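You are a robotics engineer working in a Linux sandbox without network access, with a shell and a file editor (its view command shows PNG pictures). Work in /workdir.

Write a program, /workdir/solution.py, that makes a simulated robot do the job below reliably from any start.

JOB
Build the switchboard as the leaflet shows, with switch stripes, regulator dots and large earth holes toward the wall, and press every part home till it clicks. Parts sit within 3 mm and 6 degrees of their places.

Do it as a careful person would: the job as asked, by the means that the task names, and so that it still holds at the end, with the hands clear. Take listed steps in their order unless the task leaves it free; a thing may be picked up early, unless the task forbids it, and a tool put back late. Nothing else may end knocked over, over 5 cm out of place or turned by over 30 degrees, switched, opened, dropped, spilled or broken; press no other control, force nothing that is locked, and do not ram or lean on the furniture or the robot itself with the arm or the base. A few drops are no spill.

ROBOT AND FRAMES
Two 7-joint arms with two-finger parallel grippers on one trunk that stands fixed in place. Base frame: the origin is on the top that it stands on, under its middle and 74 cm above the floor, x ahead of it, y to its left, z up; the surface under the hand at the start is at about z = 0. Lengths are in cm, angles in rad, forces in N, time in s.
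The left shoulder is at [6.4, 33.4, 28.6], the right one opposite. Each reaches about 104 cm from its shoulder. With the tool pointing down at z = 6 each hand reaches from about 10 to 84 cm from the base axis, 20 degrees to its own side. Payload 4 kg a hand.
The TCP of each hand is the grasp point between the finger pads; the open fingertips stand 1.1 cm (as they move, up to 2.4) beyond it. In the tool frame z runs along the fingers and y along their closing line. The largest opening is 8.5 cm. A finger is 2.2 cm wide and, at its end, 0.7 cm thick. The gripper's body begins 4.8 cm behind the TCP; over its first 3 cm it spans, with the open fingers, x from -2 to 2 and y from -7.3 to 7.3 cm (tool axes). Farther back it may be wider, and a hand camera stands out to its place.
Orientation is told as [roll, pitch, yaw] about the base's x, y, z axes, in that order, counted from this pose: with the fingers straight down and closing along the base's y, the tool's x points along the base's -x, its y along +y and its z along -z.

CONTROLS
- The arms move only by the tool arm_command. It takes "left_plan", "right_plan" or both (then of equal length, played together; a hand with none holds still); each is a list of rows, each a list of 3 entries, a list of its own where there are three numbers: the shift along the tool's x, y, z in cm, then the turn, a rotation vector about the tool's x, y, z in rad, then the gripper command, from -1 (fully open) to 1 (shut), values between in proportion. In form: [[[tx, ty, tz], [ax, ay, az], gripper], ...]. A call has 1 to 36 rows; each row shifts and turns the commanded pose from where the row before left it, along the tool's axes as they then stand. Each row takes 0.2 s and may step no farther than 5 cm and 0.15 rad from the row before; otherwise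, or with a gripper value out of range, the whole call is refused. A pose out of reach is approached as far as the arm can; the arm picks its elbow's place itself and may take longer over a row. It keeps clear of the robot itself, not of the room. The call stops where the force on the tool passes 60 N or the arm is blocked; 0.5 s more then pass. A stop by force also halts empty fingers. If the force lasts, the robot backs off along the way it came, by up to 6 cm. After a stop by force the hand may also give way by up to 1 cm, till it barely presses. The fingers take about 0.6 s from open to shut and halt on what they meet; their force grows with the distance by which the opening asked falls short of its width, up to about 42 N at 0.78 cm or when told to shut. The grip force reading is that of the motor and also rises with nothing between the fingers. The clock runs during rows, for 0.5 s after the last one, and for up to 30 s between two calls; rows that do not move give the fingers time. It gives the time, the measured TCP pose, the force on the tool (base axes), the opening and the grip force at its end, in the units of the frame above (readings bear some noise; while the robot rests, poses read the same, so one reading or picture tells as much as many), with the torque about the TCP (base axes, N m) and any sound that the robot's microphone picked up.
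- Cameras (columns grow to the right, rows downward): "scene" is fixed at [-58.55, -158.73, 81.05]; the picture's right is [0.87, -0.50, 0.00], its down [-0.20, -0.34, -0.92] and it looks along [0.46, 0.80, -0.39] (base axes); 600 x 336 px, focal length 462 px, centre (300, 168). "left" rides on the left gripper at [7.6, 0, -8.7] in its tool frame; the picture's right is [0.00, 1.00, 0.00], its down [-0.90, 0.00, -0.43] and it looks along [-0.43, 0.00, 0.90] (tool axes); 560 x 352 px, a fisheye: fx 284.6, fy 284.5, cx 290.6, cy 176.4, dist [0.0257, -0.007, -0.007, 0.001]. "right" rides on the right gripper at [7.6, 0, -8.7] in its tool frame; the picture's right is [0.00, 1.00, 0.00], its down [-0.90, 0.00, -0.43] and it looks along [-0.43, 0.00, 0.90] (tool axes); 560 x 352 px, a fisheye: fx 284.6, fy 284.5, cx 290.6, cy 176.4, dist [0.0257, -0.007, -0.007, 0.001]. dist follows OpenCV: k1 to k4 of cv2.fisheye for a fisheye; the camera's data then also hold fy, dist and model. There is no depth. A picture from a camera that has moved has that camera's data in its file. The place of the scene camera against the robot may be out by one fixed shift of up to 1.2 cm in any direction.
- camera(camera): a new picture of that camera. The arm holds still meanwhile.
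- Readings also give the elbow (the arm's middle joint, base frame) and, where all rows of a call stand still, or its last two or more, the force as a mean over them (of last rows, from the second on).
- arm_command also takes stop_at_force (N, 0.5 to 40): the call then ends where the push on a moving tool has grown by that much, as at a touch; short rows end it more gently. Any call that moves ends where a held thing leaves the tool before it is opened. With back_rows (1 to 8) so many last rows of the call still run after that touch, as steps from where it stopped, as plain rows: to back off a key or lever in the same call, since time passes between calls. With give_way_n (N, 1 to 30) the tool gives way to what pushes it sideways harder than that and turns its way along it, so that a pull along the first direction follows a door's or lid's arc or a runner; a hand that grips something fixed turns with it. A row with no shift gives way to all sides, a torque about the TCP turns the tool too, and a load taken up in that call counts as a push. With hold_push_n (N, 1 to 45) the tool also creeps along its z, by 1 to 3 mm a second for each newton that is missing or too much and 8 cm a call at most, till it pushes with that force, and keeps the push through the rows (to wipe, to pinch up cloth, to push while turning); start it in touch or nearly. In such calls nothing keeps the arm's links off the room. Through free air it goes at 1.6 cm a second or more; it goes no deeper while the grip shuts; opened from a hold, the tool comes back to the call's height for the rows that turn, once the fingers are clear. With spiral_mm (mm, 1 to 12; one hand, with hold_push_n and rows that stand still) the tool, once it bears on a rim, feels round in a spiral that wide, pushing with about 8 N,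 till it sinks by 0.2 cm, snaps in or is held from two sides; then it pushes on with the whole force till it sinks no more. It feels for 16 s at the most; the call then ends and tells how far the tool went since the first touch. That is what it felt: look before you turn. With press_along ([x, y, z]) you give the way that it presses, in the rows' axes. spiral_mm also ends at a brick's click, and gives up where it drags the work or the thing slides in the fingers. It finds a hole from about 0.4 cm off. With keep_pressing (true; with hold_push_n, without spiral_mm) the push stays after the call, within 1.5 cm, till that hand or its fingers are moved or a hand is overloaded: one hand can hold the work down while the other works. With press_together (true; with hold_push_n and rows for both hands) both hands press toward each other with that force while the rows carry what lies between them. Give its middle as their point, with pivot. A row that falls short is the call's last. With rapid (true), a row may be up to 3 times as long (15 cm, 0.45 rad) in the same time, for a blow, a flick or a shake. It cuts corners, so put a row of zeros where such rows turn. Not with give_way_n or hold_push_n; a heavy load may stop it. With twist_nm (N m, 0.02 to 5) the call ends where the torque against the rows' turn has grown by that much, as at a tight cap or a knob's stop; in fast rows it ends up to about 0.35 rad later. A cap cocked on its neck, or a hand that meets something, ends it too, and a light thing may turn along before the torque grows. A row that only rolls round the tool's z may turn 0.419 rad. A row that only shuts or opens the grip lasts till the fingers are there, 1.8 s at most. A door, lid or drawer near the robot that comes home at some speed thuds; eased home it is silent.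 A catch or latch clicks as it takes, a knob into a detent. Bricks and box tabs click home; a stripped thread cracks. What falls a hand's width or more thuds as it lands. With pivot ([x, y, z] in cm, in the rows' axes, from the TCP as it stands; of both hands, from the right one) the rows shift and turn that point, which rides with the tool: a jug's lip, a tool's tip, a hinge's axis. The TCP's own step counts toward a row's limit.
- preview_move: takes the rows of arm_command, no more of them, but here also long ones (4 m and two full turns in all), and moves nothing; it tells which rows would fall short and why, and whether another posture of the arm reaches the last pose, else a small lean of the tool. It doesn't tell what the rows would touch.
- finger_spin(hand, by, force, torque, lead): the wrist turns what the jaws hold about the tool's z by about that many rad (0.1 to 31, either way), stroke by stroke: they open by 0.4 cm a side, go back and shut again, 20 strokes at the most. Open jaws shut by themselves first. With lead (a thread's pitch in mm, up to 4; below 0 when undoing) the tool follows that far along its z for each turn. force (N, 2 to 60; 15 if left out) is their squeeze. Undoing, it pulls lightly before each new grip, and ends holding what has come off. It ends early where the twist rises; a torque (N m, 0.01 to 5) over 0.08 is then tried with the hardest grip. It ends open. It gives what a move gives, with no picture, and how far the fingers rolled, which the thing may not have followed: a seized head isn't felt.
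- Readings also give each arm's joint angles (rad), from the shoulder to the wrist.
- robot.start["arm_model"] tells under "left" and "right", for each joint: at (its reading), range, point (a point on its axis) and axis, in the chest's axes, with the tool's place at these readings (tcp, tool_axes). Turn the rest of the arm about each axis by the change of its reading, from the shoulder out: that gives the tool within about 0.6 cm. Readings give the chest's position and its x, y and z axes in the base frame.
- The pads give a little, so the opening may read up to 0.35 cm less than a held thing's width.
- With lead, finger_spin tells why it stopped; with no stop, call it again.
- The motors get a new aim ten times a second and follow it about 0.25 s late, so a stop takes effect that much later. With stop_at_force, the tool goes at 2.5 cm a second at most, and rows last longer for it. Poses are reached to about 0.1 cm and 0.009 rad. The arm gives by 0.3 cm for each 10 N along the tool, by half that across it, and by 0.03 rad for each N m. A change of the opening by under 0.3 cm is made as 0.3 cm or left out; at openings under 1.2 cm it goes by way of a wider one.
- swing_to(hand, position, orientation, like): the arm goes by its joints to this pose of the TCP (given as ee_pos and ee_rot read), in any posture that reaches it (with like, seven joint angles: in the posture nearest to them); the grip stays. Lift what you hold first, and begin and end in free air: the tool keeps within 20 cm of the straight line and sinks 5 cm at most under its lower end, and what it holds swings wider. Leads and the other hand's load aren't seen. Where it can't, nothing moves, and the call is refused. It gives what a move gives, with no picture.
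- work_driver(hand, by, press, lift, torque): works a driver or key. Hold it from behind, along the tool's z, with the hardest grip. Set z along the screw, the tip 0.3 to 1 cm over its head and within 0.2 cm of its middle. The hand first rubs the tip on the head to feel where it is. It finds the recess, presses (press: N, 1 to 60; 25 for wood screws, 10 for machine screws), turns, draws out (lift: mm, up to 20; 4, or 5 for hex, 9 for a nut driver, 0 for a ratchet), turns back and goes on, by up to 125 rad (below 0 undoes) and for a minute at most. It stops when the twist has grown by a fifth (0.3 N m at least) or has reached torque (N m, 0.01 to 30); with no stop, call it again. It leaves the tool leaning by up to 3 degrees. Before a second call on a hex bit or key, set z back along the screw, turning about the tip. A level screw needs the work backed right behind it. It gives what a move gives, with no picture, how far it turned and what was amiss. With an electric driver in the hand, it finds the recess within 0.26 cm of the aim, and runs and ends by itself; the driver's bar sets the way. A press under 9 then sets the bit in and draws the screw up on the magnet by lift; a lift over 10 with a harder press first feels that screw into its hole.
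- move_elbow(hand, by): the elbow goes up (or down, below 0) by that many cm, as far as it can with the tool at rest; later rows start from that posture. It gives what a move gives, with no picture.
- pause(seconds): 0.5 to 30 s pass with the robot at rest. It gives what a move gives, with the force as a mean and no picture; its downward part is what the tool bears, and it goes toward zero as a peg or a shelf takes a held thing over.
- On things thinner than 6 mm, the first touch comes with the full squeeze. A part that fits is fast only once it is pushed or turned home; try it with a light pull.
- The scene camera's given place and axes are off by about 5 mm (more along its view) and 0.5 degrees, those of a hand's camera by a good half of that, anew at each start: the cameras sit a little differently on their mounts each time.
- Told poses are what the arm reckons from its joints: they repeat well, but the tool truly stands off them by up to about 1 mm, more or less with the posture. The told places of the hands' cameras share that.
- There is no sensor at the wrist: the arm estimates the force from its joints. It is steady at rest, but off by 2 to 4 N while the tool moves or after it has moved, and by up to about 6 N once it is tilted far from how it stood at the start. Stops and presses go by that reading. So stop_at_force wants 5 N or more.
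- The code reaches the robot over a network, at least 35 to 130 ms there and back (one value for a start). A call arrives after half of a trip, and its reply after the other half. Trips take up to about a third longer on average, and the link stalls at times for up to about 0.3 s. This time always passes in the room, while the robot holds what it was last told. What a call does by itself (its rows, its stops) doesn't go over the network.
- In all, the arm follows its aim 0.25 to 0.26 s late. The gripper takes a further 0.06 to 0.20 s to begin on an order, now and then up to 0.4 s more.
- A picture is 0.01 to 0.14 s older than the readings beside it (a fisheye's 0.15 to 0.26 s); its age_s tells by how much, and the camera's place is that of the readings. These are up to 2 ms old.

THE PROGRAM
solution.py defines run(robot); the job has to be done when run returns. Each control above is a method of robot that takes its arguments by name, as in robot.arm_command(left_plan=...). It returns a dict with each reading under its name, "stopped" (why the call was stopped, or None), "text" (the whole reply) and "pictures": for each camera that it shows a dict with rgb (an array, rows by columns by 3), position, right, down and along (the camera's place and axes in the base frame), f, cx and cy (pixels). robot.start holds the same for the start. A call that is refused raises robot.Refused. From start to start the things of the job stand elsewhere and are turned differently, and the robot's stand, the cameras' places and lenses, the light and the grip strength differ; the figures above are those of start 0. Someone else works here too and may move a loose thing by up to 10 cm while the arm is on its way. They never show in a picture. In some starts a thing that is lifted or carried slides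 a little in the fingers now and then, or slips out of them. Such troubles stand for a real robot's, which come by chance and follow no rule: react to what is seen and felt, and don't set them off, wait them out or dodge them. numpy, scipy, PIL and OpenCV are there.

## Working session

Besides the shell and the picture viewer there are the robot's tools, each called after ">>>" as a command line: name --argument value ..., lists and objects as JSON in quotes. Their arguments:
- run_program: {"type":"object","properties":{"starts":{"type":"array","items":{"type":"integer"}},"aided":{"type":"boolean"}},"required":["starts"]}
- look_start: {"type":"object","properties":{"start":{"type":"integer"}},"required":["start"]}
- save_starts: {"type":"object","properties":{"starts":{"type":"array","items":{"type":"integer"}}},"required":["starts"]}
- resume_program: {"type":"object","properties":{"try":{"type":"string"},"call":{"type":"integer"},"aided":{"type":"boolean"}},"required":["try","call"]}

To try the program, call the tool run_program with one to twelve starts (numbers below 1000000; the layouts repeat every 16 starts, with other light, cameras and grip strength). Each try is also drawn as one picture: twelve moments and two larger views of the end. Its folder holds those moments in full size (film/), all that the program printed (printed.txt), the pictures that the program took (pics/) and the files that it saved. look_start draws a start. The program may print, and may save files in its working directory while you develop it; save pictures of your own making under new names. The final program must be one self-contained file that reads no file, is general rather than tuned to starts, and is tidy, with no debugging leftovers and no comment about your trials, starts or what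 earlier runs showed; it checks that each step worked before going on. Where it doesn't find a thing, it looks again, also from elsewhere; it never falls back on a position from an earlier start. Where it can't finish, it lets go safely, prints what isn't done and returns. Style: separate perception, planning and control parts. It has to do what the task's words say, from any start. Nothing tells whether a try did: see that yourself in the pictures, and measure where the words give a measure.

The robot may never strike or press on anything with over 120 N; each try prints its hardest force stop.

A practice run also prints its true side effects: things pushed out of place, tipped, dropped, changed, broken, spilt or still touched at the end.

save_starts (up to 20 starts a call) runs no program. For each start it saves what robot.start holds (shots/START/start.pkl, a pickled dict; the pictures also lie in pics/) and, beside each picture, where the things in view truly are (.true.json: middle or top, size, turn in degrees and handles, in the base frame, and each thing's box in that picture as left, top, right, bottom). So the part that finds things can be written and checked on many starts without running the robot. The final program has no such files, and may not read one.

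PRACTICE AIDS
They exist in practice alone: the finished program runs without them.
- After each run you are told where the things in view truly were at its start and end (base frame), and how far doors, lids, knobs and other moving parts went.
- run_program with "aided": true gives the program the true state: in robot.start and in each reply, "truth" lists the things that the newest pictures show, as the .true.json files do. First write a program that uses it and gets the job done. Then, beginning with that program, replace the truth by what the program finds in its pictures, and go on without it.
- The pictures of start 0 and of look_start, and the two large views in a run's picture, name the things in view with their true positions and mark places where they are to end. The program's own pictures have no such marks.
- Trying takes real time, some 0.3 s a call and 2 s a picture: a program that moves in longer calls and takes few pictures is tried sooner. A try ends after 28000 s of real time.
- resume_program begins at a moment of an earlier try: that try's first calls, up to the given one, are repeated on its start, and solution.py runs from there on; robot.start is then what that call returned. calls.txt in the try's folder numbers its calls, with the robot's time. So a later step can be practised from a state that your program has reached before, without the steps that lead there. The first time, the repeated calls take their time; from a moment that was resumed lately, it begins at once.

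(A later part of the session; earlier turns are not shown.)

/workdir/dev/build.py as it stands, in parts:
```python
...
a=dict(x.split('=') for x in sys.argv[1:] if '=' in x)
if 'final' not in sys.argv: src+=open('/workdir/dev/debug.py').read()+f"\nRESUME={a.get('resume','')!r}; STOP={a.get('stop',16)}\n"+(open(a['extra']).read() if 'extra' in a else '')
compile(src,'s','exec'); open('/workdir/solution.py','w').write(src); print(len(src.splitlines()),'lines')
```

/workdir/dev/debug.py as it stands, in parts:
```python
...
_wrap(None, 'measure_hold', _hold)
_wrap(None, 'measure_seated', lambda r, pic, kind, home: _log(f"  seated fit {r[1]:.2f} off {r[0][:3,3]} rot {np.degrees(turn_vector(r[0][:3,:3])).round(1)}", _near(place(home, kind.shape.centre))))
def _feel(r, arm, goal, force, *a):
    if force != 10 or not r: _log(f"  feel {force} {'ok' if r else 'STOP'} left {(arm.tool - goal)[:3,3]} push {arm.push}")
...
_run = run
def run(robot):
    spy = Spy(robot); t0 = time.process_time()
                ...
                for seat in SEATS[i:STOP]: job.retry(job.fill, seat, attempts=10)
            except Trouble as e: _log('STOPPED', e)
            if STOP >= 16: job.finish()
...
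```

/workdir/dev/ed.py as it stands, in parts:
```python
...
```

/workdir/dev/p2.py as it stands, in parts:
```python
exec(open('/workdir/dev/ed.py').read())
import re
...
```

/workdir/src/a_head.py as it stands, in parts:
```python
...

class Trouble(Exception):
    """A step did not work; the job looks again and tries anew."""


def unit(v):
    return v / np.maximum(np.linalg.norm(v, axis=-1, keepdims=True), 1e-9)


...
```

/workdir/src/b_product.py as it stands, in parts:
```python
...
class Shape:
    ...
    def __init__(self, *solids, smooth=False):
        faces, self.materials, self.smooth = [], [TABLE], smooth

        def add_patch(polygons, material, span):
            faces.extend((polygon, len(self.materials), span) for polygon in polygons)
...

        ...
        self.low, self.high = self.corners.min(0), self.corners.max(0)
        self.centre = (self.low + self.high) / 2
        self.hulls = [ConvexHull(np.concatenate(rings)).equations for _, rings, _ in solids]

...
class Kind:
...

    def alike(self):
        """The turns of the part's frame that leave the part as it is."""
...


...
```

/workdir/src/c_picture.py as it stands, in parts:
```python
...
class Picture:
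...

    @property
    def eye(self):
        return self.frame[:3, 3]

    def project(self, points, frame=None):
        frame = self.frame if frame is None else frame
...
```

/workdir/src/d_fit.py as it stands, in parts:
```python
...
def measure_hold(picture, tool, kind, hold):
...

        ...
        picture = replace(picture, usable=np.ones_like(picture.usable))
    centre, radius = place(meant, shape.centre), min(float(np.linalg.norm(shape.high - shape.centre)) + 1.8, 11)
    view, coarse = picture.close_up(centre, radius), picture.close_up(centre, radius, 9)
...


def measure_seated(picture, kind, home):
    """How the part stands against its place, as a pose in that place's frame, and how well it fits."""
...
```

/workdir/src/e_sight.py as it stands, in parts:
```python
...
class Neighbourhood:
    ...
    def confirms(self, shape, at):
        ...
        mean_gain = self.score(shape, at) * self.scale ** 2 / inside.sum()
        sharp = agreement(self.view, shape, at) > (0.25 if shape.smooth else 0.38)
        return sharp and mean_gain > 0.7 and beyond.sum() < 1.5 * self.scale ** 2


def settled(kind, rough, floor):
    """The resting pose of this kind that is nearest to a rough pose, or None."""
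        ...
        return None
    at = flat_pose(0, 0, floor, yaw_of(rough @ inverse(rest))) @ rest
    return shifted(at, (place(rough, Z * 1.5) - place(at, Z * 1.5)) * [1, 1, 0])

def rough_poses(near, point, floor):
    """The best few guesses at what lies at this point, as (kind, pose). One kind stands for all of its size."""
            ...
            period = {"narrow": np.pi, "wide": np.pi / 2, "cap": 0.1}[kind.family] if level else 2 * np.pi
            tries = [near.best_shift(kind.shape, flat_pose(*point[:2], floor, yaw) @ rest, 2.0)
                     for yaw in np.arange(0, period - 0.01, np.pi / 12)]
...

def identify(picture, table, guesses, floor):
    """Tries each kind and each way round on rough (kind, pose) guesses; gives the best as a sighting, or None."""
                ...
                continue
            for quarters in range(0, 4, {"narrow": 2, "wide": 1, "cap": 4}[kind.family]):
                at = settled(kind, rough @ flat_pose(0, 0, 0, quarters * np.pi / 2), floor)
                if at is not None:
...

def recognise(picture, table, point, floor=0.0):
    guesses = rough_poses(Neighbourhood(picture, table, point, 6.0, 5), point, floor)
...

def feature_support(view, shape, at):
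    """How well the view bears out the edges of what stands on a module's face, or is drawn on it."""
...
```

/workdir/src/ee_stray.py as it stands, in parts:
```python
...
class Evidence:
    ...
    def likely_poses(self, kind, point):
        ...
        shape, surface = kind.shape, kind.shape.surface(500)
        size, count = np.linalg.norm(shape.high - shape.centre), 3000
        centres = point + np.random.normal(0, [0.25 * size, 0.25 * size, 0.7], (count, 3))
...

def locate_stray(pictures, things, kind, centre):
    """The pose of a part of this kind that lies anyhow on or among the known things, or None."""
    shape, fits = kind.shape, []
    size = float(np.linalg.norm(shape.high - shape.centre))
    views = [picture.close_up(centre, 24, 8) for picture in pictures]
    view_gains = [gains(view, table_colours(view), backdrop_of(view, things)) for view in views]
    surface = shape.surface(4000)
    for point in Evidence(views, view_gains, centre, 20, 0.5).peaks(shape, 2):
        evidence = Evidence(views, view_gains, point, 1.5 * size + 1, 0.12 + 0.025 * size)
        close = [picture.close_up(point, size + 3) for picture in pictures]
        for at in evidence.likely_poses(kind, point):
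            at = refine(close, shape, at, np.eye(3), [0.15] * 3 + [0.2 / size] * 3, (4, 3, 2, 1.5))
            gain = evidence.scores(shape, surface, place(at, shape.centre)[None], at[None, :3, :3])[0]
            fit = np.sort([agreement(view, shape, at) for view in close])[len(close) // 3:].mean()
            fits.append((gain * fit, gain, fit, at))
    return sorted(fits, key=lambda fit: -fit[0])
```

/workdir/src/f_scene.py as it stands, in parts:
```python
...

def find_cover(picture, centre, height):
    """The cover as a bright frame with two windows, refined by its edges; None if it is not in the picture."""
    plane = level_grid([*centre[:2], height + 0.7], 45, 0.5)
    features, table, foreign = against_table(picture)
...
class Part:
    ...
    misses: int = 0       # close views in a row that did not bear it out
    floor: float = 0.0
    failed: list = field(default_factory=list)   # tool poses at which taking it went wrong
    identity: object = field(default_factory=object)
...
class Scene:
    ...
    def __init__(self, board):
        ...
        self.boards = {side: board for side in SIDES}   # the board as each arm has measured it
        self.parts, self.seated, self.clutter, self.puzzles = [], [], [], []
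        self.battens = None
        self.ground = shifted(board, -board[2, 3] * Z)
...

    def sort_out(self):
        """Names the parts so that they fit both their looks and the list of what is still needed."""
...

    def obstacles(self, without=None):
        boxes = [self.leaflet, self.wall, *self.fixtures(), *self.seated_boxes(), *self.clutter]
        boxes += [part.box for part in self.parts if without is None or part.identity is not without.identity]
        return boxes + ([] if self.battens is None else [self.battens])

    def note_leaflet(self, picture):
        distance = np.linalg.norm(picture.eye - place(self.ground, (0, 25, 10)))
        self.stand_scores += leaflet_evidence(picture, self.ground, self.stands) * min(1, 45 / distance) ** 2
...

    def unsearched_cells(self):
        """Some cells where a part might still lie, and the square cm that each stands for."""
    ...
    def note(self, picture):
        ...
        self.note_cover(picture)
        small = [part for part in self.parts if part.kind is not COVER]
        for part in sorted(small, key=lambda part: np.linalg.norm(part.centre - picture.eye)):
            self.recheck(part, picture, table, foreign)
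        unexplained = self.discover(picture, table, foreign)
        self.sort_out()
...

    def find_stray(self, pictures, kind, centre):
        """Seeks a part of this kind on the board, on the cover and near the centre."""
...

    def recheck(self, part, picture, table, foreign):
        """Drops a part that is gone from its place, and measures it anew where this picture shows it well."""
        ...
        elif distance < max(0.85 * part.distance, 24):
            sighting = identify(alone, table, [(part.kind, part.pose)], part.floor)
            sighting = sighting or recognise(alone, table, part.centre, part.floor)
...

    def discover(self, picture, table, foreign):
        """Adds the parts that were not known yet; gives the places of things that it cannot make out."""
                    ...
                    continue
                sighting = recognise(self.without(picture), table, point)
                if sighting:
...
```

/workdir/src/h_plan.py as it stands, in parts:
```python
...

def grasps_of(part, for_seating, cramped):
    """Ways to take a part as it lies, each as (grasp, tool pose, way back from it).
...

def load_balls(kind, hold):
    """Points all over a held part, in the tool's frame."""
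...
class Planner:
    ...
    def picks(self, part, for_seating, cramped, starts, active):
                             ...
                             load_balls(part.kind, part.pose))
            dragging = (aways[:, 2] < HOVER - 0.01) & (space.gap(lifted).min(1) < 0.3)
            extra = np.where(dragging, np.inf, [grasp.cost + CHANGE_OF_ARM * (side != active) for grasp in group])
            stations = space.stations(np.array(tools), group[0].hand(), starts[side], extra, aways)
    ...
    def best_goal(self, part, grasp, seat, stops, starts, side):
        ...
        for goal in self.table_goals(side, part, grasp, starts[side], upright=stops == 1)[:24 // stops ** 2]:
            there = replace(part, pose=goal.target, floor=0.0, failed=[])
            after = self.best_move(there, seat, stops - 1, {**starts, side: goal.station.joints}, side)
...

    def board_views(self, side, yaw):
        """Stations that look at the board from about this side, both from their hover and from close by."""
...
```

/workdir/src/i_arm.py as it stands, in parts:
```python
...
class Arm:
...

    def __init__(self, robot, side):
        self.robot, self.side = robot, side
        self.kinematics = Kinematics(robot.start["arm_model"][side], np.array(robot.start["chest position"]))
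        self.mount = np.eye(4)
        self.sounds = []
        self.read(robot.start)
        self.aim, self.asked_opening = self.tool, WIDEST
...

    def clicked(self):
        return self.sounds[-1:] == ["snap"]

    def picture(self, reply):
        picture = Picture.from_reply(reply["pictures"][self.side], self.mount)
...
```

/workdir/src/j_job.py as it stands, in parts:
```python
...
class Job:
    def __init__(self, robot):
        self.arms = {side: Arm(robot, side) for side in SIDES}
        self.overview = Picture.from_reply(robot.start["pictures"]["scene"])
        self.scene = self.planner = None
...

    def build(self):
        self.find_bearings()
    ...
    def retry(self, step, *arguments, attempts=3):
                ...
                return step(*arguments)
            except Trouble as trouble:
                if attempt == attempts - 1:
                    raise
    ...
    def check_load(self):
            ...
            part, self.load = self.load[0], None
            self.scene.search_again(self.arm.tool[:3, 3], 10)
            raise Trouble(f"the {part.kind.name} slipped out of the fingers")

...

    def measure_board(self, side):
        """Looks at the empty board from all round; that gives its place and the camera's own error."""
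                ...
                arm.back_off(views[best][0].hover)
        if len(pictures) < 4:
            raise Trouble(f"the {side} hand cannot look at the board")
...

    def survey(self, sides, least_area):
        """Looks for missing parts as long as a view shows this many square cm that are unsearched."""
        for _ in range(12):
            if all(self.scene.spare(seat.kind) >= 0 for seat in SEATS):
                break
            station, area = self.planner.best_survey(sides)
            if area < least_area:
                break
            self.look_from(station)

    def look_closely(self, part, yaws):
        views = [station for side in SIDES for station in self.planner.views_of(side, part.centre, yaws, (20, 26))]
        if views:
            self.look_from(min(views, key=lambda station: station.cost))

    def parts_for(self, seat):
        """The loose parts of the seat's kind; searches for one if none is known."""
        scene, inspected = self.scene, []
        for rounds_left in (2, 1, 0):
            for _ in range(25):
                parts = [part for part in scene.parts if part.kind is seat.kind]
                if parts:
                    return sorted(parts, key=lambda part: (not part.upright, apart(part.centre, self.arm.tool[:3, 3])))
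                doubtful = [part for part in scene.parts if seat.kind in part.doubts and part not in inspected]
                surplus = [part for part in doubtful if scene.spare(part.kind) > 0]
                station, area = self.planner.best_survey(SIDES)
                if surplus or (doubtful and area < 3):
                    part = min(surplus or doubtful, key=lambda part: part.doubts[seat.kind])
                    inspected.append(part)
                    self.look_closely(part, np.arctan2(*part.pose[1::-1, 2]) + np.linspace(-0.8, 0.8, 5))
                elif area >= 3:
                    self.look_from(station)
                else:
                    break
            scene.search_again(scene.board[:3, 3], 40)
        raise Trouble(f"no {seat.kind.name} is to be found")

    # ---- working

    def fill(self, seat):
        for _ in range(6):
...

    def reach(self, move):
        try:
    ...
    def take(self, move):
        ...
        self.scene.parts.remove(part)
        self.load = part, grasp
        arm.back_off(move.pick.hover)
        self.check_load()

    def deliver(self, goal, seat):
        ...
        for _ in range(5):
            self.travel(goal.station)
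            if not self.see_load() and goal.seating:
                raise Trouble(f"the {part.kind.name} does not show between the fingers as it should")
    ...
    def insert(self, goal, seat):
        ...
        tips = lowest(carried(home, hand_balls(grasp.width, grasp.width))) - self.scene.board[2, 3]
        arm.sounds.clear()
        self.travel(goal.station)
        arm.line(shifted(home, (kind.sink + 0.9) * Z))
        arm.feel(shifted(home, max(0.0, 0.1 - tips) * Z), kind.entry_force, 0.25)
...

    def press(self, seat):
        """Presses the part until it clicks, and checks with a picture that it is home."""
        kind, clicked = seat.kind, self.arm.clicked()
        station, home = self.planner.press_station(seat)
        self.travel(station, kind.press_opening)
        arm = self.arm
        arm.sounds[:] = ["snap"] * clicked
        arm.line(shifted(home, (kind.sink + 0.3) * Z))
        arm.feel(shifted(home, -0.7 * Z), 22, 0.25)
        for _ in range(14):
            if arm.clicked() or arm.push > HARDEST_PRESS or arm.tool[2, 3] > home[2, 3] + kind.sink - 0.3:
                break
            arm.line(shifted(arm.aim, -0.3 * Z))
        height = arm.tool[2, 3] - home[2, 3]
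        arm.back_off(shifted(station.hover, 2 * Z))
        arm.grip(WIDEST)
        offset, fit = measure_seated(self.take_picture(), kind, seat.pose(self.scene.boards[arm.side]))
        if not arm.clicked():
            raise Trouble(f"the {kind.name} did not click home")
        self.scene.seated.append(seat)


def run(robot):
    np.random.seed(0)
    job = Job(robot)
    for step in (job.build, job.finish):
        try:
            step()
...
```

View /workdir/v/a.png

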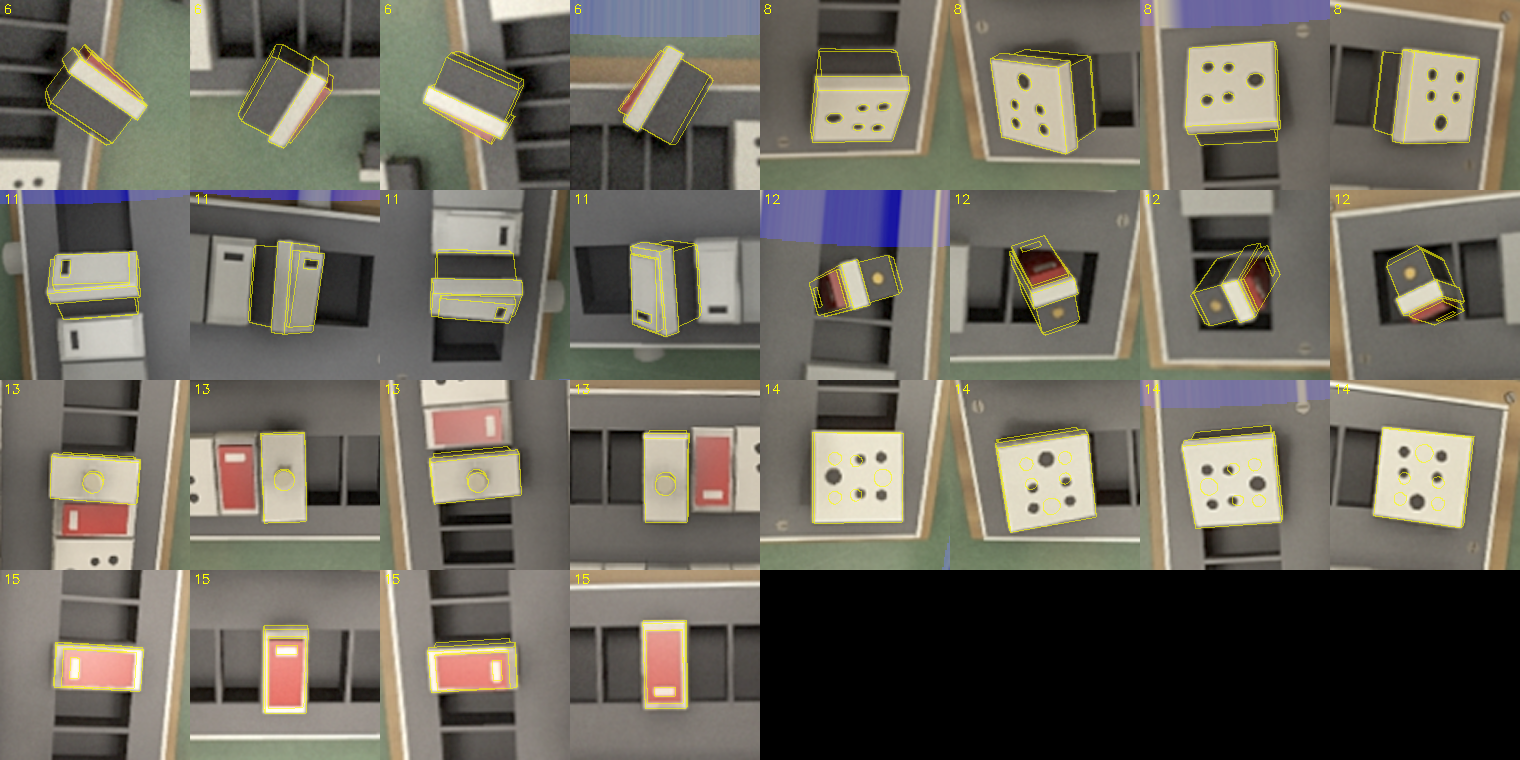

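```bash
cd /workdir; cat > dev/p4.py <<'E'
exec(open('/workdir/dev/ed.py').read())
between('ee','def locate_stray(',None,'''def locate_stray(pictures, things, kind, centre):
    """The best pose for a part of this kind that lies anyhow on or among the known things.

    Gives the pose, how well its edges fit, and the gain per square cm of its outline.
    """
    shape, surface, fits = kind.shape, kind.shape.surface(4000), []
    views = [picture.close_up(centre, 24, 8) for picture in pictures]
    view_gains = [gains(view, table_colours(view), backdrop_of(view, things)) for view in views]

    def fitted(start):
        at = refine(close, shape, start, np.eye(3), [0.15] * 3 + [0.2 / shape.radius] * 3, (4, 3, 2, 1.5))
        gain = evidence.scores(shape, surface, place(at, shape.centre)[None], at[None, :3, :3])[0]
        fit = np.sort([agreement(view, shape, at) for view in close])[len(close) // 3:].mean()
        return at, fit, 4 * gain / (len(surface[0]) * surface[2])

    def merit(fit):
        return fit[1] * fit[2]

    for point in Evidence(views, view_gains, centre, 20, 0.5).peaks(shape, 3):
        evidence = Evidence(views, view_gains, point, 1.5 * shape.radius + 1, 0.12 + 0.025 * shape.radius)
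        close = [picture.close_up(point, shape.radius + 3) for picture in pictures]
        best = max(map(fitted, evidence.likely_poses(kind, point)), key=merit)
        fits += [best] + [fitted(best[0] @ flat_pose(0, 0, 0, yaw)) for yaw in kind.similar_turns()[1:]]
    return max(fits, key=merit)
''')
sub('ee','size, count = np.linalg.norm(shape.high - shape.centre), 3000','size, count = shape.radius, 3000')
sub('b','''        self.centre = (self.low + self.high) / 2
''','''        self.centre, self.radius = (self.low + self.high) / 2, float(np.linalg.norm(self.high - self.low) / 2)
''')
sub('b','''    def alike(self):''','''    def similar_turns(self):
        """The turns about z that leave its outline as it is."""
        return np.arange(0, 4, {"narrow": 2, "wide": 1}.get(self.family, 4)) * np.pi / 2

    def alike(self):''')
sub('e','''            for quarters in range(0, 4, {"narrow": 2, "wide": 1, "cap": 4}[kind.family]):
                at = settled(kind, rough @ flat_pose(0, 0, 0, quarters * np.pi / 2), floor)''','''            for yaw in kind.similar_turns():
                at = settled(kind, rough @ flat_pose(0, 0, 0, yaw), floor)''')
sub('d','min(float(np.linalg.norm(shape.high - shape.centre)) + 1.8, 11)','min(shape.radius + 1.8, 11)')
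E
python dev/p4.py
cat > dev/t22.py <<'E'
exec(open('/workdir/dev/lib.py').read())
CASES={6:523,8:487,11:403,12:606,13:524,14:418,15:498}
ims=[]
for s in [int(a) for a in sys.argv[1:]] or CASES:
    job,n,i=dload((17,s),f'd{CASES[s]:04d}'); sc=job.scene; kind=SEATS[i].kind
    P=[dpic((17,s),int(f[-8:-4])) for f in sorted(glob.glob(rdir((17,s))+'/p*.pkl')) if int(f[-8:-4])>n]
    T=[t for _,d in P for t in d['truth'] if NAMES.get(t['name']) is kind and t['centre'][2]>3 and not any(np.linalg.norm(t['centre'] - place(x.pose(sc.board), x.kind.shape.centre)) < 0.4 for x in sc.seated)][0]
    t0=time.time(); at,fit,gain=sc.find_stray([p for p,_ in P],kind,sc.board[:3,3])
    print(s,kind.name,len(P),f'{time.time()-t0:.1f}s','err',place(at,kind.shape.centre)-T['centre'],'tilt',round(np.degrees(np.arccos(at[2,2]))),T['tilt'],f'fit {fit:.2f} gain {gain:.1f}')
    sc.parts.append(Part(kind,at)); o=[]
    for k in [WHITE_SWITCH,BLANK,RED_SWITCH,OUTLET,LENS,KNOB,COVER]:
        at,fit,gain=sc.find_stray([p for p,_ in P],k,sc.board[:3,3]); o.append(f'{k.name[:5]} {fit:.2f}/{gain:.1f}')
        if fit*gain>0.25: ims.append(overlay(P[1][0].close_up(place(at,k.shape.centre),k.shape.radius+3),k.shape,at,190,f'{s} {o[-1]}'))
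    print('   phantoms',*o)
sheet(ims[:32],8)
E
python dev/t22.py
```

```text
6 red switch 4 4.6s err [-0.02 -0.04  0.05] tilt 84 86 fit 0.78 gain 2.6
   phantoms white 0.37/0.1 blank 0.60/0.4 red s 0.40/0.0 outle 0.67/0.1 lens 0.10/0.0 regul 0.28/0.0 cover 0.00/0.0
8 outlet 4 6.1s err [-0.02 -0.01  0.06] tilt 25 26 fit 0.84 gain 2.5
   phantoms white 0.17/0.1 blank 0.35/0.1 red s 0.10/0.0 outle 0.12/0.1 lens 0.19/0.0 regul 0.24/0.1 cover 0.00/0.0
11 white switch 4 4.3s err [-0.05 -0.03 -0.  ] tilt 37 39 fit 0.69 gain 2.4
   phantoms white 0.24/0.0 blank 0.16/0.0 red s 0.15/0.0 outle 0.14/0.0 lens 0.14/0.0 regul 0.05/0.1 cover 0.00/0.0
12 red switch 4 4.5s err [0.   0.04 0.12] tilt 82 82 fit 0.69 gain 1.4
   phantoms white 0.09/0.0 blank 0.55/0.0 red s 0.08/0.0 outle 0.02/0.0 lens 0.11/0.0 regul 0.05/0.0 cover 0.00/0.0
13 indicator 4 5.3s err [-0.05  0.02  0.03] tilt 13 14 fit 0.74 gain 2.1
   phantoms white 0.22/0.3 blank 0.29/0.2 red s 0.00/-0.0 outle 0.14/0.0 lens 0.10/-0.3 regul 0.13/0.2 cover 0.00/0.0
14 outlet 4 6.5s err [-0.01  0.07  0.06] tilt 26 26 fit 0.89 gain 3.2
   phantoms white 0.02/0.0 blank 0.00/0.0 red s 0.24/0.0 outle 0.24/0.0 lens 0.14/0.0 regul 0.46/0.1 cover 0.00/0.0
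15 red switch 4 4.4s err [-0.12 -0.06 -0.19] tilt 5 0 fit 0.82 gain 3.0
   phantoms white 0.00/0.0 blank 0.26/0.0 red s 0.11/0.0 outle 0.26/0.0 lens 0.00/0.0 regul 0.02/0.0 cover 0.00/0.0Traceback (most recent call last):
  File "/workdir/dev/t22.py", line 15, in <module>
    sheet(ims[:32],8)
    ~~~~~^^^^^^^^^^^^
  File "<string>", line 27, in sheet
    return _nx.concatenate(arrs, 0, dtype=dtype, casting=casting)
           ~~~~~~~~~~~~~~~^^^^^^^^^^^^^^^^^^^^^^^^^^^^^^^^^^^^^^^
ValueError: need at least one array to concatenate
```

```bash
cd /workdir; python - <<'E'
import glob,re,numpy as np,collections
S=collections.defaultdict(list)
for f in glob.glob('runs/01[5-7]_start*/log.txt'):
    k=None
    for l in open(f):
        m=re.search(r'=== seat \d+ (.*)',l)
        if m: k=m[1]
        m=re.search(r'seated fit ([\d.]+) off \[(.*?)\] rot \[(.*?)\]',l)
        if m: S[k].append([float(m[1])]+[float(x) for x in m[2].split()]+[float(x) for x in m[3].split()])
np.set_printoptions(precision=2,suppress=True,linewidth=170)
for k,a in S.items(): a=np.array(a); print(k,len(a),'fit',np.percentile(a[:,0],[0,10,50]),'maxoff',np.abs(a[:,1:]).max(0))
E
```

```text
white switch 82 fit [0.53 0.62 0.69] maxoff [0.32 0.12 0.39 0.7  3.9  1.2 ]
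blank 24 fit [0.43 0.5  0.68] maxoff [0.32 0.09 0.28 0.6  2.6  1.  ]
regulator 13 fit [0.76 0.81 0.84] maxoff [0.1  0.16 0.24 0.3  1.2  0.4 ]
outlet 17 fit [0.73 0.76 0.82] maxoff [0.19 0.11 0.3  0.4  2.2  0.6 ]
red switch 15 fit [0.52 0.58 0.7 ] maxoff [0.24 0.09 0.33 0.3  4.   0.7 ]
indicator 7 fit [0.62 0.63 0.72] maxoff [0.23 0.1  0.39 0.7  0.7  0.5 ]
lens 2 fit [0.82 0.83 0.88] maxoff [0.08 0.07 0.17 0.1  0.5  0.1 ]
regulator grip 2 fit [0.77 0.78 0.83] maxoff [0.03 0.01 0.18 0.1  0.1  0.1 ]
cover 1 fit [0.61 0.61 0.61] maxoff [0.02 0.03 0.01 0.1  0.1  0.1 ]
```

```bash
cd /workdir; cat > dev/p5.py <<'E'
exec(open('/workdir/dev/ed.py').read())
sub('a','''class Trouble(Exception):
    """A step did not work; the job looks again and tries anew."""
''','''class Trouble(Exception):
    """A step did not work; the job looks again and tries anew."""


class DeadEnd(Exception):
    """Trying again would not help."""
''')
# ---- stray result
sub('ee','''    """The best pose for a part of this kind that lies anyhow on or among the known things.

    Gives the pose, how well its edges fit, and the gain per square cm of its outline.
    """''','''    """The pose of a part of this kind that lies anyhow on or among the known things, and its merit; else None."""''')
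sub('ee','''    return max(fits, key=merit)
''','''    at, fit, gain = best = max(fits, key=merit)
    return (at, merit(best)) if gain > 0.7 and fit > shape.least_fit else None
''')
sub('b','''        faces, self.materials, self.smooth = [], [TABLE], smooth
''','''        faces, self.materials, self.smooth = [], [TABLE], smooth
        self.least_fit = 0.25 if smooth else 0.38   # the share of its edges that a picture of it has to show
''')
sub('e','''        sharp = agreement(self.view, shape, at) > (0.25 if shape.smooth else 0.38)
''','''        sharp = agreement(self.view, shape, at) > shape.least_fit
''')
# ---- the floor is the table for all resting parts
sub('e','def settled(kind, rough, floor):','def settled(kind, rough):')
sub('e','flat_pose(0, 0, floor, yaw_of(rough','flat_pose(0, 0, 0, yaw_of(rough')
sub('e','def rough_poses(near, point, floor):','def rough_poses(near, point):')
sub('e','flat_pose(*point[:2], floor, yaw)','flat_pose(*point[:2], 0, yaw)')
sub('e','def identify(picture, table, guesses, floor):','def identify(picture, table, guesses):')
sub('e','flat_pose(0, 0, 0, yaw), floor)','flat_pose(0, 0, 0, yaw))')
between('e','def recognise(','def feature_support','')
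sub('e','''def rough_poses(near, point):
    """The best few guesses at what lies at this point, as (kind, pose). One kind stands for all of its size."""
''','''def rough_poses(picture, table, point):
    """The best few guesses at what lies at this point, as (kind, pose). One kind stands for all of its size."""
    near = Neighbourhood(picture, table, point, 6.0, 5)
''')
sub('f','''    floor: float = 0.0
''','''    stray: bool = False   # it lies on or against something, in any pose
''')
sub('f','''        self.parts, self.seated, self.clutter, self.puzzles = [], [], [], []
''','''        self.parts, self.seated, self.clutter = [], [], []
        self.losses = []    # places where a part has gone missing and has not been sought yet
        self.puzzles = []   # places of things that could not be made out
''')
sub('f','''    def sort_out(self):''','''    def missing(self):
        return [kind for kind in SMALL_KINDS + [COVER] if self.spare(kind) < 0]

    def sort_out(self):''')
between('f','    def obstacles(self, without=None):','    def note_leaflet','''    def obstacles(self, without=None):
        boxes = [self.leaflet, self.wall, *self.fixtures(), *self.seated_boxes(), *self.clutter]
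        boxes += [part.box for part in self.parts if without is None or part.identity is not without.identity]
        on_battens = without is not None and without.kind is COVER
        return boxes + ([] if self.battens is None or on_battens else [self.battens])

''')
sub('f','''    def unsearched_cells(self):''','''    def note_loss(self, point):
        self.search_again(point, 10)
        self.losses.append(np.array([*point[:2], 2.0]))

    def haunts(self, loss):
        """Where a part that was lost here may lie: close by, or on the board or the cover if they are near."""
        tops = [self.board[:3, 3]] + ([] if self.battens is None else [self.battens.frame[:3, 3]])
        tops = sorted((top for top in tops if apart(top, loss) < 40), key=lambda top: apart(top, loss))
        return tops if tops and apart(tops[0], loss) < 9 else [loss] + tops

    def chief_puzzles(self):
        """The few places where something unknown was seen most often."""
        places = []
        for point in sorted(self.puzzles, key=lambda point: -sum(apart(point, other) < 3 for other in self.puzzles)):
            places += [point] * all(apart(point, other) > 10 for other in places)
        return places[:4]

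    def unsearched_cells(self):''')
sub('f','''        small = [part for part in self.parts if part.kind is not COVER]
        for part in sorted(small, key=lambda part: np.linalg.norm(part.centre - picture.eye)):
            self.recheck(part, picture, table, foreign)
''','''        for part in sorted(self.parts, key=lambda part: np.linalg.norm(part.centre - picture.eye)):
            if part.stray:
                self.recheck_stray(part, picture)
            elif part.kind is not COVER:
                self.recheck(part, picture, table, foreign)
''')
between('f','    def find_stray(self','    def recheck(self','''    def screened(self, picture):
        """The picture with the board's housing and base as things that may hide a part."""
        return replace(picture, screens=[Box(box.frame, box.half - 0.2) for box in self.fixtures()[:2]])

    def note_strays(self, pictures, centre):
        """Adds the missing parts that these pictures of one place show, however they lie."""
        while True:
            covers = [part for part in self.parts if part.kind is COVER]
            things = [(COVER.shape, part.pose) for part in covers] + [(STAND, self.board), (BOARD, self.board)]
            things += [(seat.kind.shape, seat.pose(self.board)) for seat in self.seated]
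            others = [self.leaflet, self.fixtures()[2]] + [part.box for part in self.parts if part not in covers]
            views = [self.screened(self.masked(picture, others)) for picture in pictures]
            finds = [(*find, kind) for kind in self.missing() if (find := locate_stray(views, things, kind, centre))]
            if not finds:
                return
            at, _, kind = max(finds, key=lambda find: find[1])
            self.parts.append(Part(kind, at, {kind: 0.0}, stray=True))

    def recheck_stray(self, part, picture):
        shape = part.kind.shape
        if np.linalg.norm(part.centre - picture.eye) < 30 and picture.shows(picture.project(part.centre)[None])[0]:
            view = self.screened(picture).close_up(part.centre, shape.radius + 1.5)
            if agreement(view, shape, part.pose) > 0.6 * shape.least_fit:
                part.age = part.misses = 0
            else:
                self.miss(part)

    def note_cover(self, picture):
        cover = next((part for part in self.parts if part.kind is COVER), None)
        if cover is None and self.spare(COVER) < 0:
            sighting = find_cover(picture, BATTEN) or (self.battens and find_cover(picture, 0))
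            if sighting:
                self.parts.append(Part.seen_as(sighting))
                below = shifted(sighting.poses[COVER], -BATTEN * Z)
                self.battens = self.battens or Box.between(below, (-9.5, -8.8, 0), (9.5, 8.8, BATTEN))
        elif cover is not None and not cover.stray:
            distance = np.linalg.norm(cover.centre - picture.eye)
            in_view = picture.shows(picture.project(place(cover.pose, COVER.shape.corners))).mean() > 0.45
            if in_view and distance < min(1.2 * cover.distance + 8, 60):
                sighting = track_cover(picture, cover.pose) or find_cover(picture, BATTEN) or find_cover(picture, 0)
                if sighting:
                    cover.update(sighting)
                elif distance < 30:
                    self.lose(cover)

    def lose(self, part):
        self.parts.remove(part)
        self.note_loss(part.centre)

    def miss(self, part):
        part.misses += 1
        if part.misses >= 4:
            self.lose(part)

    def recognise(self, picture, table, point, keep=None):
        """What lies on the table at this point, as a sighting, or None."""
        guesses = rough_poses(self.without(picture, keep), table, point)
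        if not guesses:
            return None
        guess = Part(*guesses[0]) if keep is None else replace(keep, kind=guesses[0][0], pose=guesses[0][1])
        return identify(self.without(picture, guess), table, guesses)

''')
between('f','''            sighting = identify(alone, table, [(part.kind''','    def discover(','''            sighting = identify(alone, table, [(part.kind, part.pose)])
            sighting = sighting or self.recognise(picture, table, part.centre, part)
            if sighting:
                part.update(sighting)
            else:
                part.distance = np.inf
                if distance < 30:
                    self.miss(part)

''')
sub('f','sighting = recognise(self.without(picture), table, point)','sighting = self.recognise(picture, table, point)')
sub('f','def find_cover(picture, centre, height):','def find_cover(picture, height):')
sub('f','level_grid([*centre[:2], height + 0.7], 45, 0.5)','level_grid([*picture.eye[:2], height + 0.7], 45, 0.5)')

# ---- grasps
between('h','def grasps_of(','def load_balls','''def manners_for(part, shallow, cramped):
    """Variants of a grasp: spare opening, least height of the fingertips, lean, shift along the pads, and cost.

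    For cramped places the fingers may also open less, stay higher, lean to one side or take the part off its middle.
    """
    manners = [(1.3, 0, 0, 0, 0)] + [(0.7, 0, 0, 0, 18)] * cramped
    if shallow:
        return manners
    top = place(part.pose, part.kind.shape.corners * [0.5, 0.5, 1] - 0.3 * Z)[:, 2].max()
    if part.stray:
        heights = np.arange(max(top - 3, 0), top - 0.4, 0.3)
        manners = [(spare, height, 0, 0, cost + 12 * (height - heights[0]))
                   for spare, *_, cost in manners for height in heights] or manners
    elif cramped and part.box.corners()[:, 2].max() > 2:
        manners += [(1.3, 1.25, 0, 0, 25), (0.7, 1.25, 0, 0, 40), (1.0, 0.8, 0.2, 0, 50), (1.0, 0.8, -0.2, 0, 50)]
    if cramped:
        manners += [(1.0, height, 0, shift, cost + 45) for _, height, _, _, cost in manners[:1 + 8 * part.stray]
                    for shift in (-0.6, 0.6)]
    return manners


def grasps_of(part, for_seating, cramped):
    """Ways to take a part as it lies, each as (grasp, tool pose, way back from it)."""
    kind, result = part.kind, []
    shallow = for_seating or kind is COVER
    if for_seating and kind is not COVER and (part.stray or not part.upright):
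        return result
    manners = manners_for(part, shallow, cramped)
    frames = [part.pose @ alike for alike in kind.alike()] if for_seating or kind.symmetry == 0 else [part.pose]
    for at, axis in itertools.product(frames, [1] if shallow else [1, 2] if kind.symmetry == 0 else [1, 0, 2]):
        if abs(at[2, axis]) > (0.72 if part.stray else 0.2):
            continue
        slant = turn_between(Z, at[:3, 2]) if shallow else turn_between(at[:3, axis] * [1, 1, 0], at[:3, axis])
        slant = slant if part.stray else np.eye(3)
        closing, width = at[:3, axis] @ slant, kind.grip_width(axis)
        point = place(at, kind.shape.centre if axis == 2 else kind.grip_point)
        yaws = np.arctan2(closing[1], closing[0]) + np.array([0.5, -0.5]) * np.pi
        for yaw, tilt, manner in itertools.product(yaws, SEATING_TILTS if shallow else TURNING_TILTS, manners):
            spare, height, lean, shift, cost = manner
            corner, ahead = 1.1 * abs(np.sin(tilt)), flat_pose(0, 0, 0, yaw)[:3, 0]
            depth = (BITE - corner) / np.cos(tilt) if shallow else 1.1
            lift = max(0, height + 0.25 - (point[2] - depth * np.cos(tilt) - corner))
            middle, back = pose(point, slant) @ pose(lift * Z + shift * ahead), pose((depth - fingertip(width)) * Z)
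            hold = inverse(middle @ pose(axes=tool_axes(yaw, tilt)) @ back) @ at
            tool = middle @ pose(axes=turn(lean * ahead) @ tool_axes(yaw, tilt)) @ back
            cost += 330 * abs(tilt) if shallow else 6 * abs(tilt) + 15 * (axis == 2) + 30 * (1 - slant[2, 2])
            cost += 40 * sum(gap < 1.5 and angle < 0.2 for gap, angle in (pose_gap(tool, bad) for bad in part.failed))
            grasp = Grasp(hold, hold, width, width + spare, cost)
            result.append((grasp, tool, HOVER * slant[:, 2]))
            if cramped and abs(tilt) > 0.3 and not part.stray:
                result.append((replace(grasp, cost=cost + 10), tool, -HOVER * tool[:3, 2]))
    return result


''')
sub('h','''            dragging = (aways[:, 2] < HOVER - 0.01) & (space.gap(lifted).min(1) < 0.3)
''','''            dragging = (aways[:, 2] < HOVER - 0.01) & (space.gap(lifted).min(1) < 0.3) & (not part.stray)
''')
sub('h','pose=goal.target, floor=0.0, failed=[]','pose=goal.target, stray=False, failed=[]')
sub('h','''    def board_views(self''','''    def any_views(self, point, yaws, distances):
        stations = [station for side in SIDES for station in self.views_of(side, point, yaws, distances)]
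        return sorted(stations, key=lambda station: station.cost)

    def board_views(self''')

# ---- sounds are the room's
sub('i','''    def __init__(self, robot, side):
        self.robot, self.side = robot, side
''','''    def __init__(self, robot, side, sounds):
        self.robot, self.side, self.sounds = robot, side, sounds
''')
sub('i','''        self.sounds = []
''','')
sub('i','''    def clicked(self):
        return self.sounds[-1:] == ["snap"]

''','')

# ---- the job
sub('j','''        self.arms = {side: Arm(robot, side) for side in SIDES}
''','''        self.sounds = []    # the clicks and pops since the last part was taken
        self.arms = {side: Arm(robot, side, self.sounds) for side in SIDES}
''')
sub('j','''    def build(self):''','''    @property
    def clicked(self):
        return self.sounds[-1:] == ["snap"]

    def build(self):''')
sub('j','''            self.scene.search_again(self.arm.tool[:3, 3], 10)
''','''            self.scene.note_loss(self.arm.tool[:3, 3])
''')
between('j','    def measure_board(self, side):','        if len(pictures) < 4:','''    def all_round(self, views):
        """Yields a station for each of four headings, the nearest first; views(yaw) gives those for one heading."""
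        headings = list(yaw_of(self.scene.board) + np.arange(4) * np.pi / 2)
        while headings:
            offers = [views(yaw) for yaw in headings]
            best = int(np.argmin([stations[0].cost if stations else np.inf for stations in offers]))
            headings.pop(best)
            yield from offers[best][:1]

    def round_about(self, point):
        return self.all_round(lambda yaw: self.planner.any_views(point, [yaw - 0.35, yaw, yaw + 0.35], (24, 29, 36)))

    def measure_board(self, side):
        """Looks at the empty board from all round; that gives its place and the camera's own error."""
        scene, arm, pictures = self.scene, self.arms[side], []
        for station in self.all_round(lambda yaw: self.planner.board_views(side, yaw)):
            self.travel(station, WIDEST)
            pictures.append(self.take_picture())
            arm.back_off(station.tool)
            pictures.append(self.take_picture())
            arm.back_off(station.hover)
''')
between('j','    def survey(self','    def reach(self','''    def survey(self, sides, least_area):
        """Looks for missing parts as long as a view shows this many square cm that are unsearched."""
        for _ in range(20):
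            if not self.scene.missing():
                break
            station, area = self.planner.best_survey(sides)
            if area < least_area:
                break
            self.look_from(station)

    def look_closely(self, part, yaws):
        for station in self.planner.any_views(part.centre, yaws, (20, 26))[:1]:
            self.look_from(station)

    def hunt(self, centre, suspect=None):
        """Looks at a place from all round for missing parts in any pose, or to measure a suspect part anew."""
        scene, pictures, stations = self.scene, [], self.round_about(centre)
        while (suspect or scene.missing()) and (station := next(stations, None)):
            pictures.append(self.look_from(station))
        if suspect in scene.parts:
            scene.parts.remove(suspect)
            scene.search_again(centre, 5)
        if len(pictures) > 1:
            scene.note_strays(pictures, centre)

    def account(self):
        """Seeks whatever is missing, first around the places where parts were lost."""
        scene = self.scene
        for loss in scene.losses[:4]:
            for centre in scene.haunts(loss):
                self.hunt(centre)
        scene.losses.clear()
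        self.survey(SIDES, 10)

    def inspect(self, kind):
        """Looks again at the faces of the parts that might be of this kind."""
        scene = self.scene
        doubtful = [part for part in scene.parts if kind in part.doubts]
        for part in sorted(doubtful, key=lambda part: (scene.spare(part.kind) <= 0, part.doubts[kind])):
            if kind in scene.missing():
                self.look_closely(part, np.arctan2(*part.pose[1::-1, 2]) + np.linspace(-0.8, 0.8, 5))

    def search_everywhere(self):
        scene = self.scene
        scene.puzzles.clear()
        scene.search_again(scene.board[:3, 3], 60)
        self.survey(SIDES, 3)
        for centre in scene.haunts(scene.board[:3, 3]) + scene.chief_puzzles():
            self.hunt(centre)

    def parts_for(self, seat):
        """The loose parts of the seat's kind, the handiest first; searches for one if none is known."""
        def known():
            return [part for part in self.scene.parts if part.kind is seat.kind]

        for search in [self.account] + [lambda: self.inspect(seat.kind), self.search_everywhere] * 2:
            if not known():
                search()
        if not known():
            raise DeadEnd(f"no {seat.kind.name} is to be found")
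        return sorted(known(), key=lambda part: (not part.upright, apart(part.centre, self.arm.tool[:3, 3])))

    # ---- working

    def fill(self, seat):
        """Brings a part to the seat, by way of the table where it has to be turned or handed over."""
        for _ in range(8):
            self.account()
            move = self.approach(seat)
            self.take(move)
            if self.deliver(move.goal, seat):
                self.press(seat)
                return
        raise Trouble(f"the {seat.kind.name} does not come to stand upright")

    def choose(self, seat, preferred):
        """The next move for the seat. Parts that lie on other things are cleared away first."""
        parts = self.parts_for(seat)
        strays = [part for part in parts if part.stray]
        for group in ([part for part in parts if part is preferred], strays, parts):
            move = self.planner.next_move(group, seat)
            if move:
                return move
        self.hunt(parts[0].centre, parts[0])
        raise Trouble(f"no hand could take a {seat.kind.name}")

    def approach(self, seat):
        """Hovers over a part for the seat, which has just been measured; gives the move for it."""
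        visited = None
        for _ in range(12):
            move = self.choose(seat, visited)
            part, again, visited = move.part, move.part is visited, None
            if len(part.failed) > 1 + 2 * part.stray:
                self.hunt(part.centre, part)
            elif again and part.age > 1:
                self.look_closely(part, np.random.uniform(0, 2 * np.pi) + np.arange(3) * 2.1)
            else:
                distance, angle = pose_gap(self.arms[move.pick.side].tool, move.pick.hover)
                self.reach(move)
                if again and distance < 2.5 and angle < 0.3:
                    return move
                self.scene.note(self.take_picture())
                visited = part
        raise Trouble(f"the {seat.kind.name} cannot be made out")

''')
sub('j','''        self.load = part, grasp
        arm.back_off(move.pick.hover)
''','''        self.load = part, grasp
        self.sounds.clear()
        arm.back_off(move.pick.hover)
''')
sub('j','''        arm.sounds.clear()
        self.travel(goal.station)
''','''        self.travel(goal.station)
''')
between('j','    def press(self, seat):','def run(robot)','''    def press(self, seat):
        """Presses the part until it clicks. One that is not home after that has to be sought and fitted anew."""
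        kind, scene = seat.kind, self.scene
        scene.losses.append(seat.pose(scene.board)[:3, 3])
        station, home = self.planner.press_station(seat)
        self.travel(station, kind.press_opening)
        arm = self.arm
        arm.line(shifted(home, (kind.sink + 0.3) * Z))
        arm.feel(shifted(home, -0.7 * Z), 22, 0.25)
        for _ in range(14):
            if self.clicked or arm.push > HARDEST_PRESS or arm.tool[2, 3] > home[2, 3] + kind.sink - 0.3:
                break
            arm.line(shifted(arm.aim, -0.3 * Z))
        arm.back_off(shifted(station.hover, 2 * Z))
        arm.grip(WIDEST)
        if not self.clicked:
            raise Trouble(f"the {kind.name} did not click home")
        self.check_seat(seat)
        scene.losses.pop()
        scene.seated.append(seat)

    def check_seat(self, seat):
        """Makes sure that a picture shows the part in its place."""
        for station in itertools.chain([None], self.round_about(seat.pose(self.scene.board)[:3, 3])):
            if station:
                self.travel(station, WIDEST)
            if shows_seated(self.take_picture(), seat.kind, seat.pose(self.scene.boards[self.arm.side])):
                return
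        raise Trouble(f"the {seat.kind.name} does not show in its place")


''')
between('d','def measure_seated(',None,'''def shows_seated(picture, kind, home):
    """Whether the picture shows a part of this kind at this pose."""
    view = picture.close_up(place(home, kind.shape.centre), kind.shape.radius + 2)
    at = refine([view], kind.shape, home, home[:3, :3], [0.2, 0.2, 0.3, 0.02, 0.02, 0.03], (4, 3, 2, 1.5))
    distance, angle = pose_gap(at, home)
    return distance < 0.7 and angle < 0.12 and agreement(view, kind.shape, at) > kind.shape.least_fit
''')
sub('j','''        except Trouble as trouble:
            print(f"Stopped''','''        except (Trouble, DeadEnd) as trouble:
            print(f"Stopped''')
between('dev/debug.py',"_wrap(None, 'measure_seated'",'def _feel','''_wrap(None, 'shows_seated', lambda r, pic, kind, home: _log(f"  seated {r}", _near(place(home, kind.shape.centre))))
_wrap(None, 'locate_stray', lambda r, P, T, kind, c: _log(f"  STRAY {kind.name} {len(P)} views at {c}:", r and (place(r[0], kind.shape.centre), 'tilt', round(np.degrees(np.arccos(r[0][2,2]))), round(r[1], 2), _near(place(r[0], kind.shape.centre)))))
''')
sub('dev/debug.py',"except Trouble as e: _log('STOPPED', e)","except (Trouble, DeadEnd) as e: _log('STOPPED', e)")
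E
python dev/p5.py; python dev/build.py; grep -n "floor" src/*.py | cut -c1-140; cat dev/offline.sh; python -m pyflakes --version 2>&1 | head -1
```

```text
2574 lines
src/c_picture.py:133:    """How much greener than grey a colour is; low for wood, floor and all parts."""
cd /workdir; (timeout 550 python dev/t6.py 0 1 2 3 4 5 6 7 > /tmp/a.txt 2>&1 &  timeout 550 python dev/t6.py 8 9 10 11 12 13 14 15 > /tmp/b.txt 2>&1; wait); cat /tmp/a.txt /tmp/b.txt | python -c "
import sys,re
for l in sys.stdin:
    if '{' not in l: print(l.rstrip()); continue
    h,t=l.split('}'); w=t.split(); print(h+'}',len(w),'moves',sum(a[0]!=b[0] for a,b in zip(w,w[1:])),'switches',*[x for x in w if not re.match(r'.*(>S0|>T)',x) or re.match(r'.*\((1[3-9]\d|[2-9]\d\d)',x)])
"
python3.13: No module named pyflakes
```

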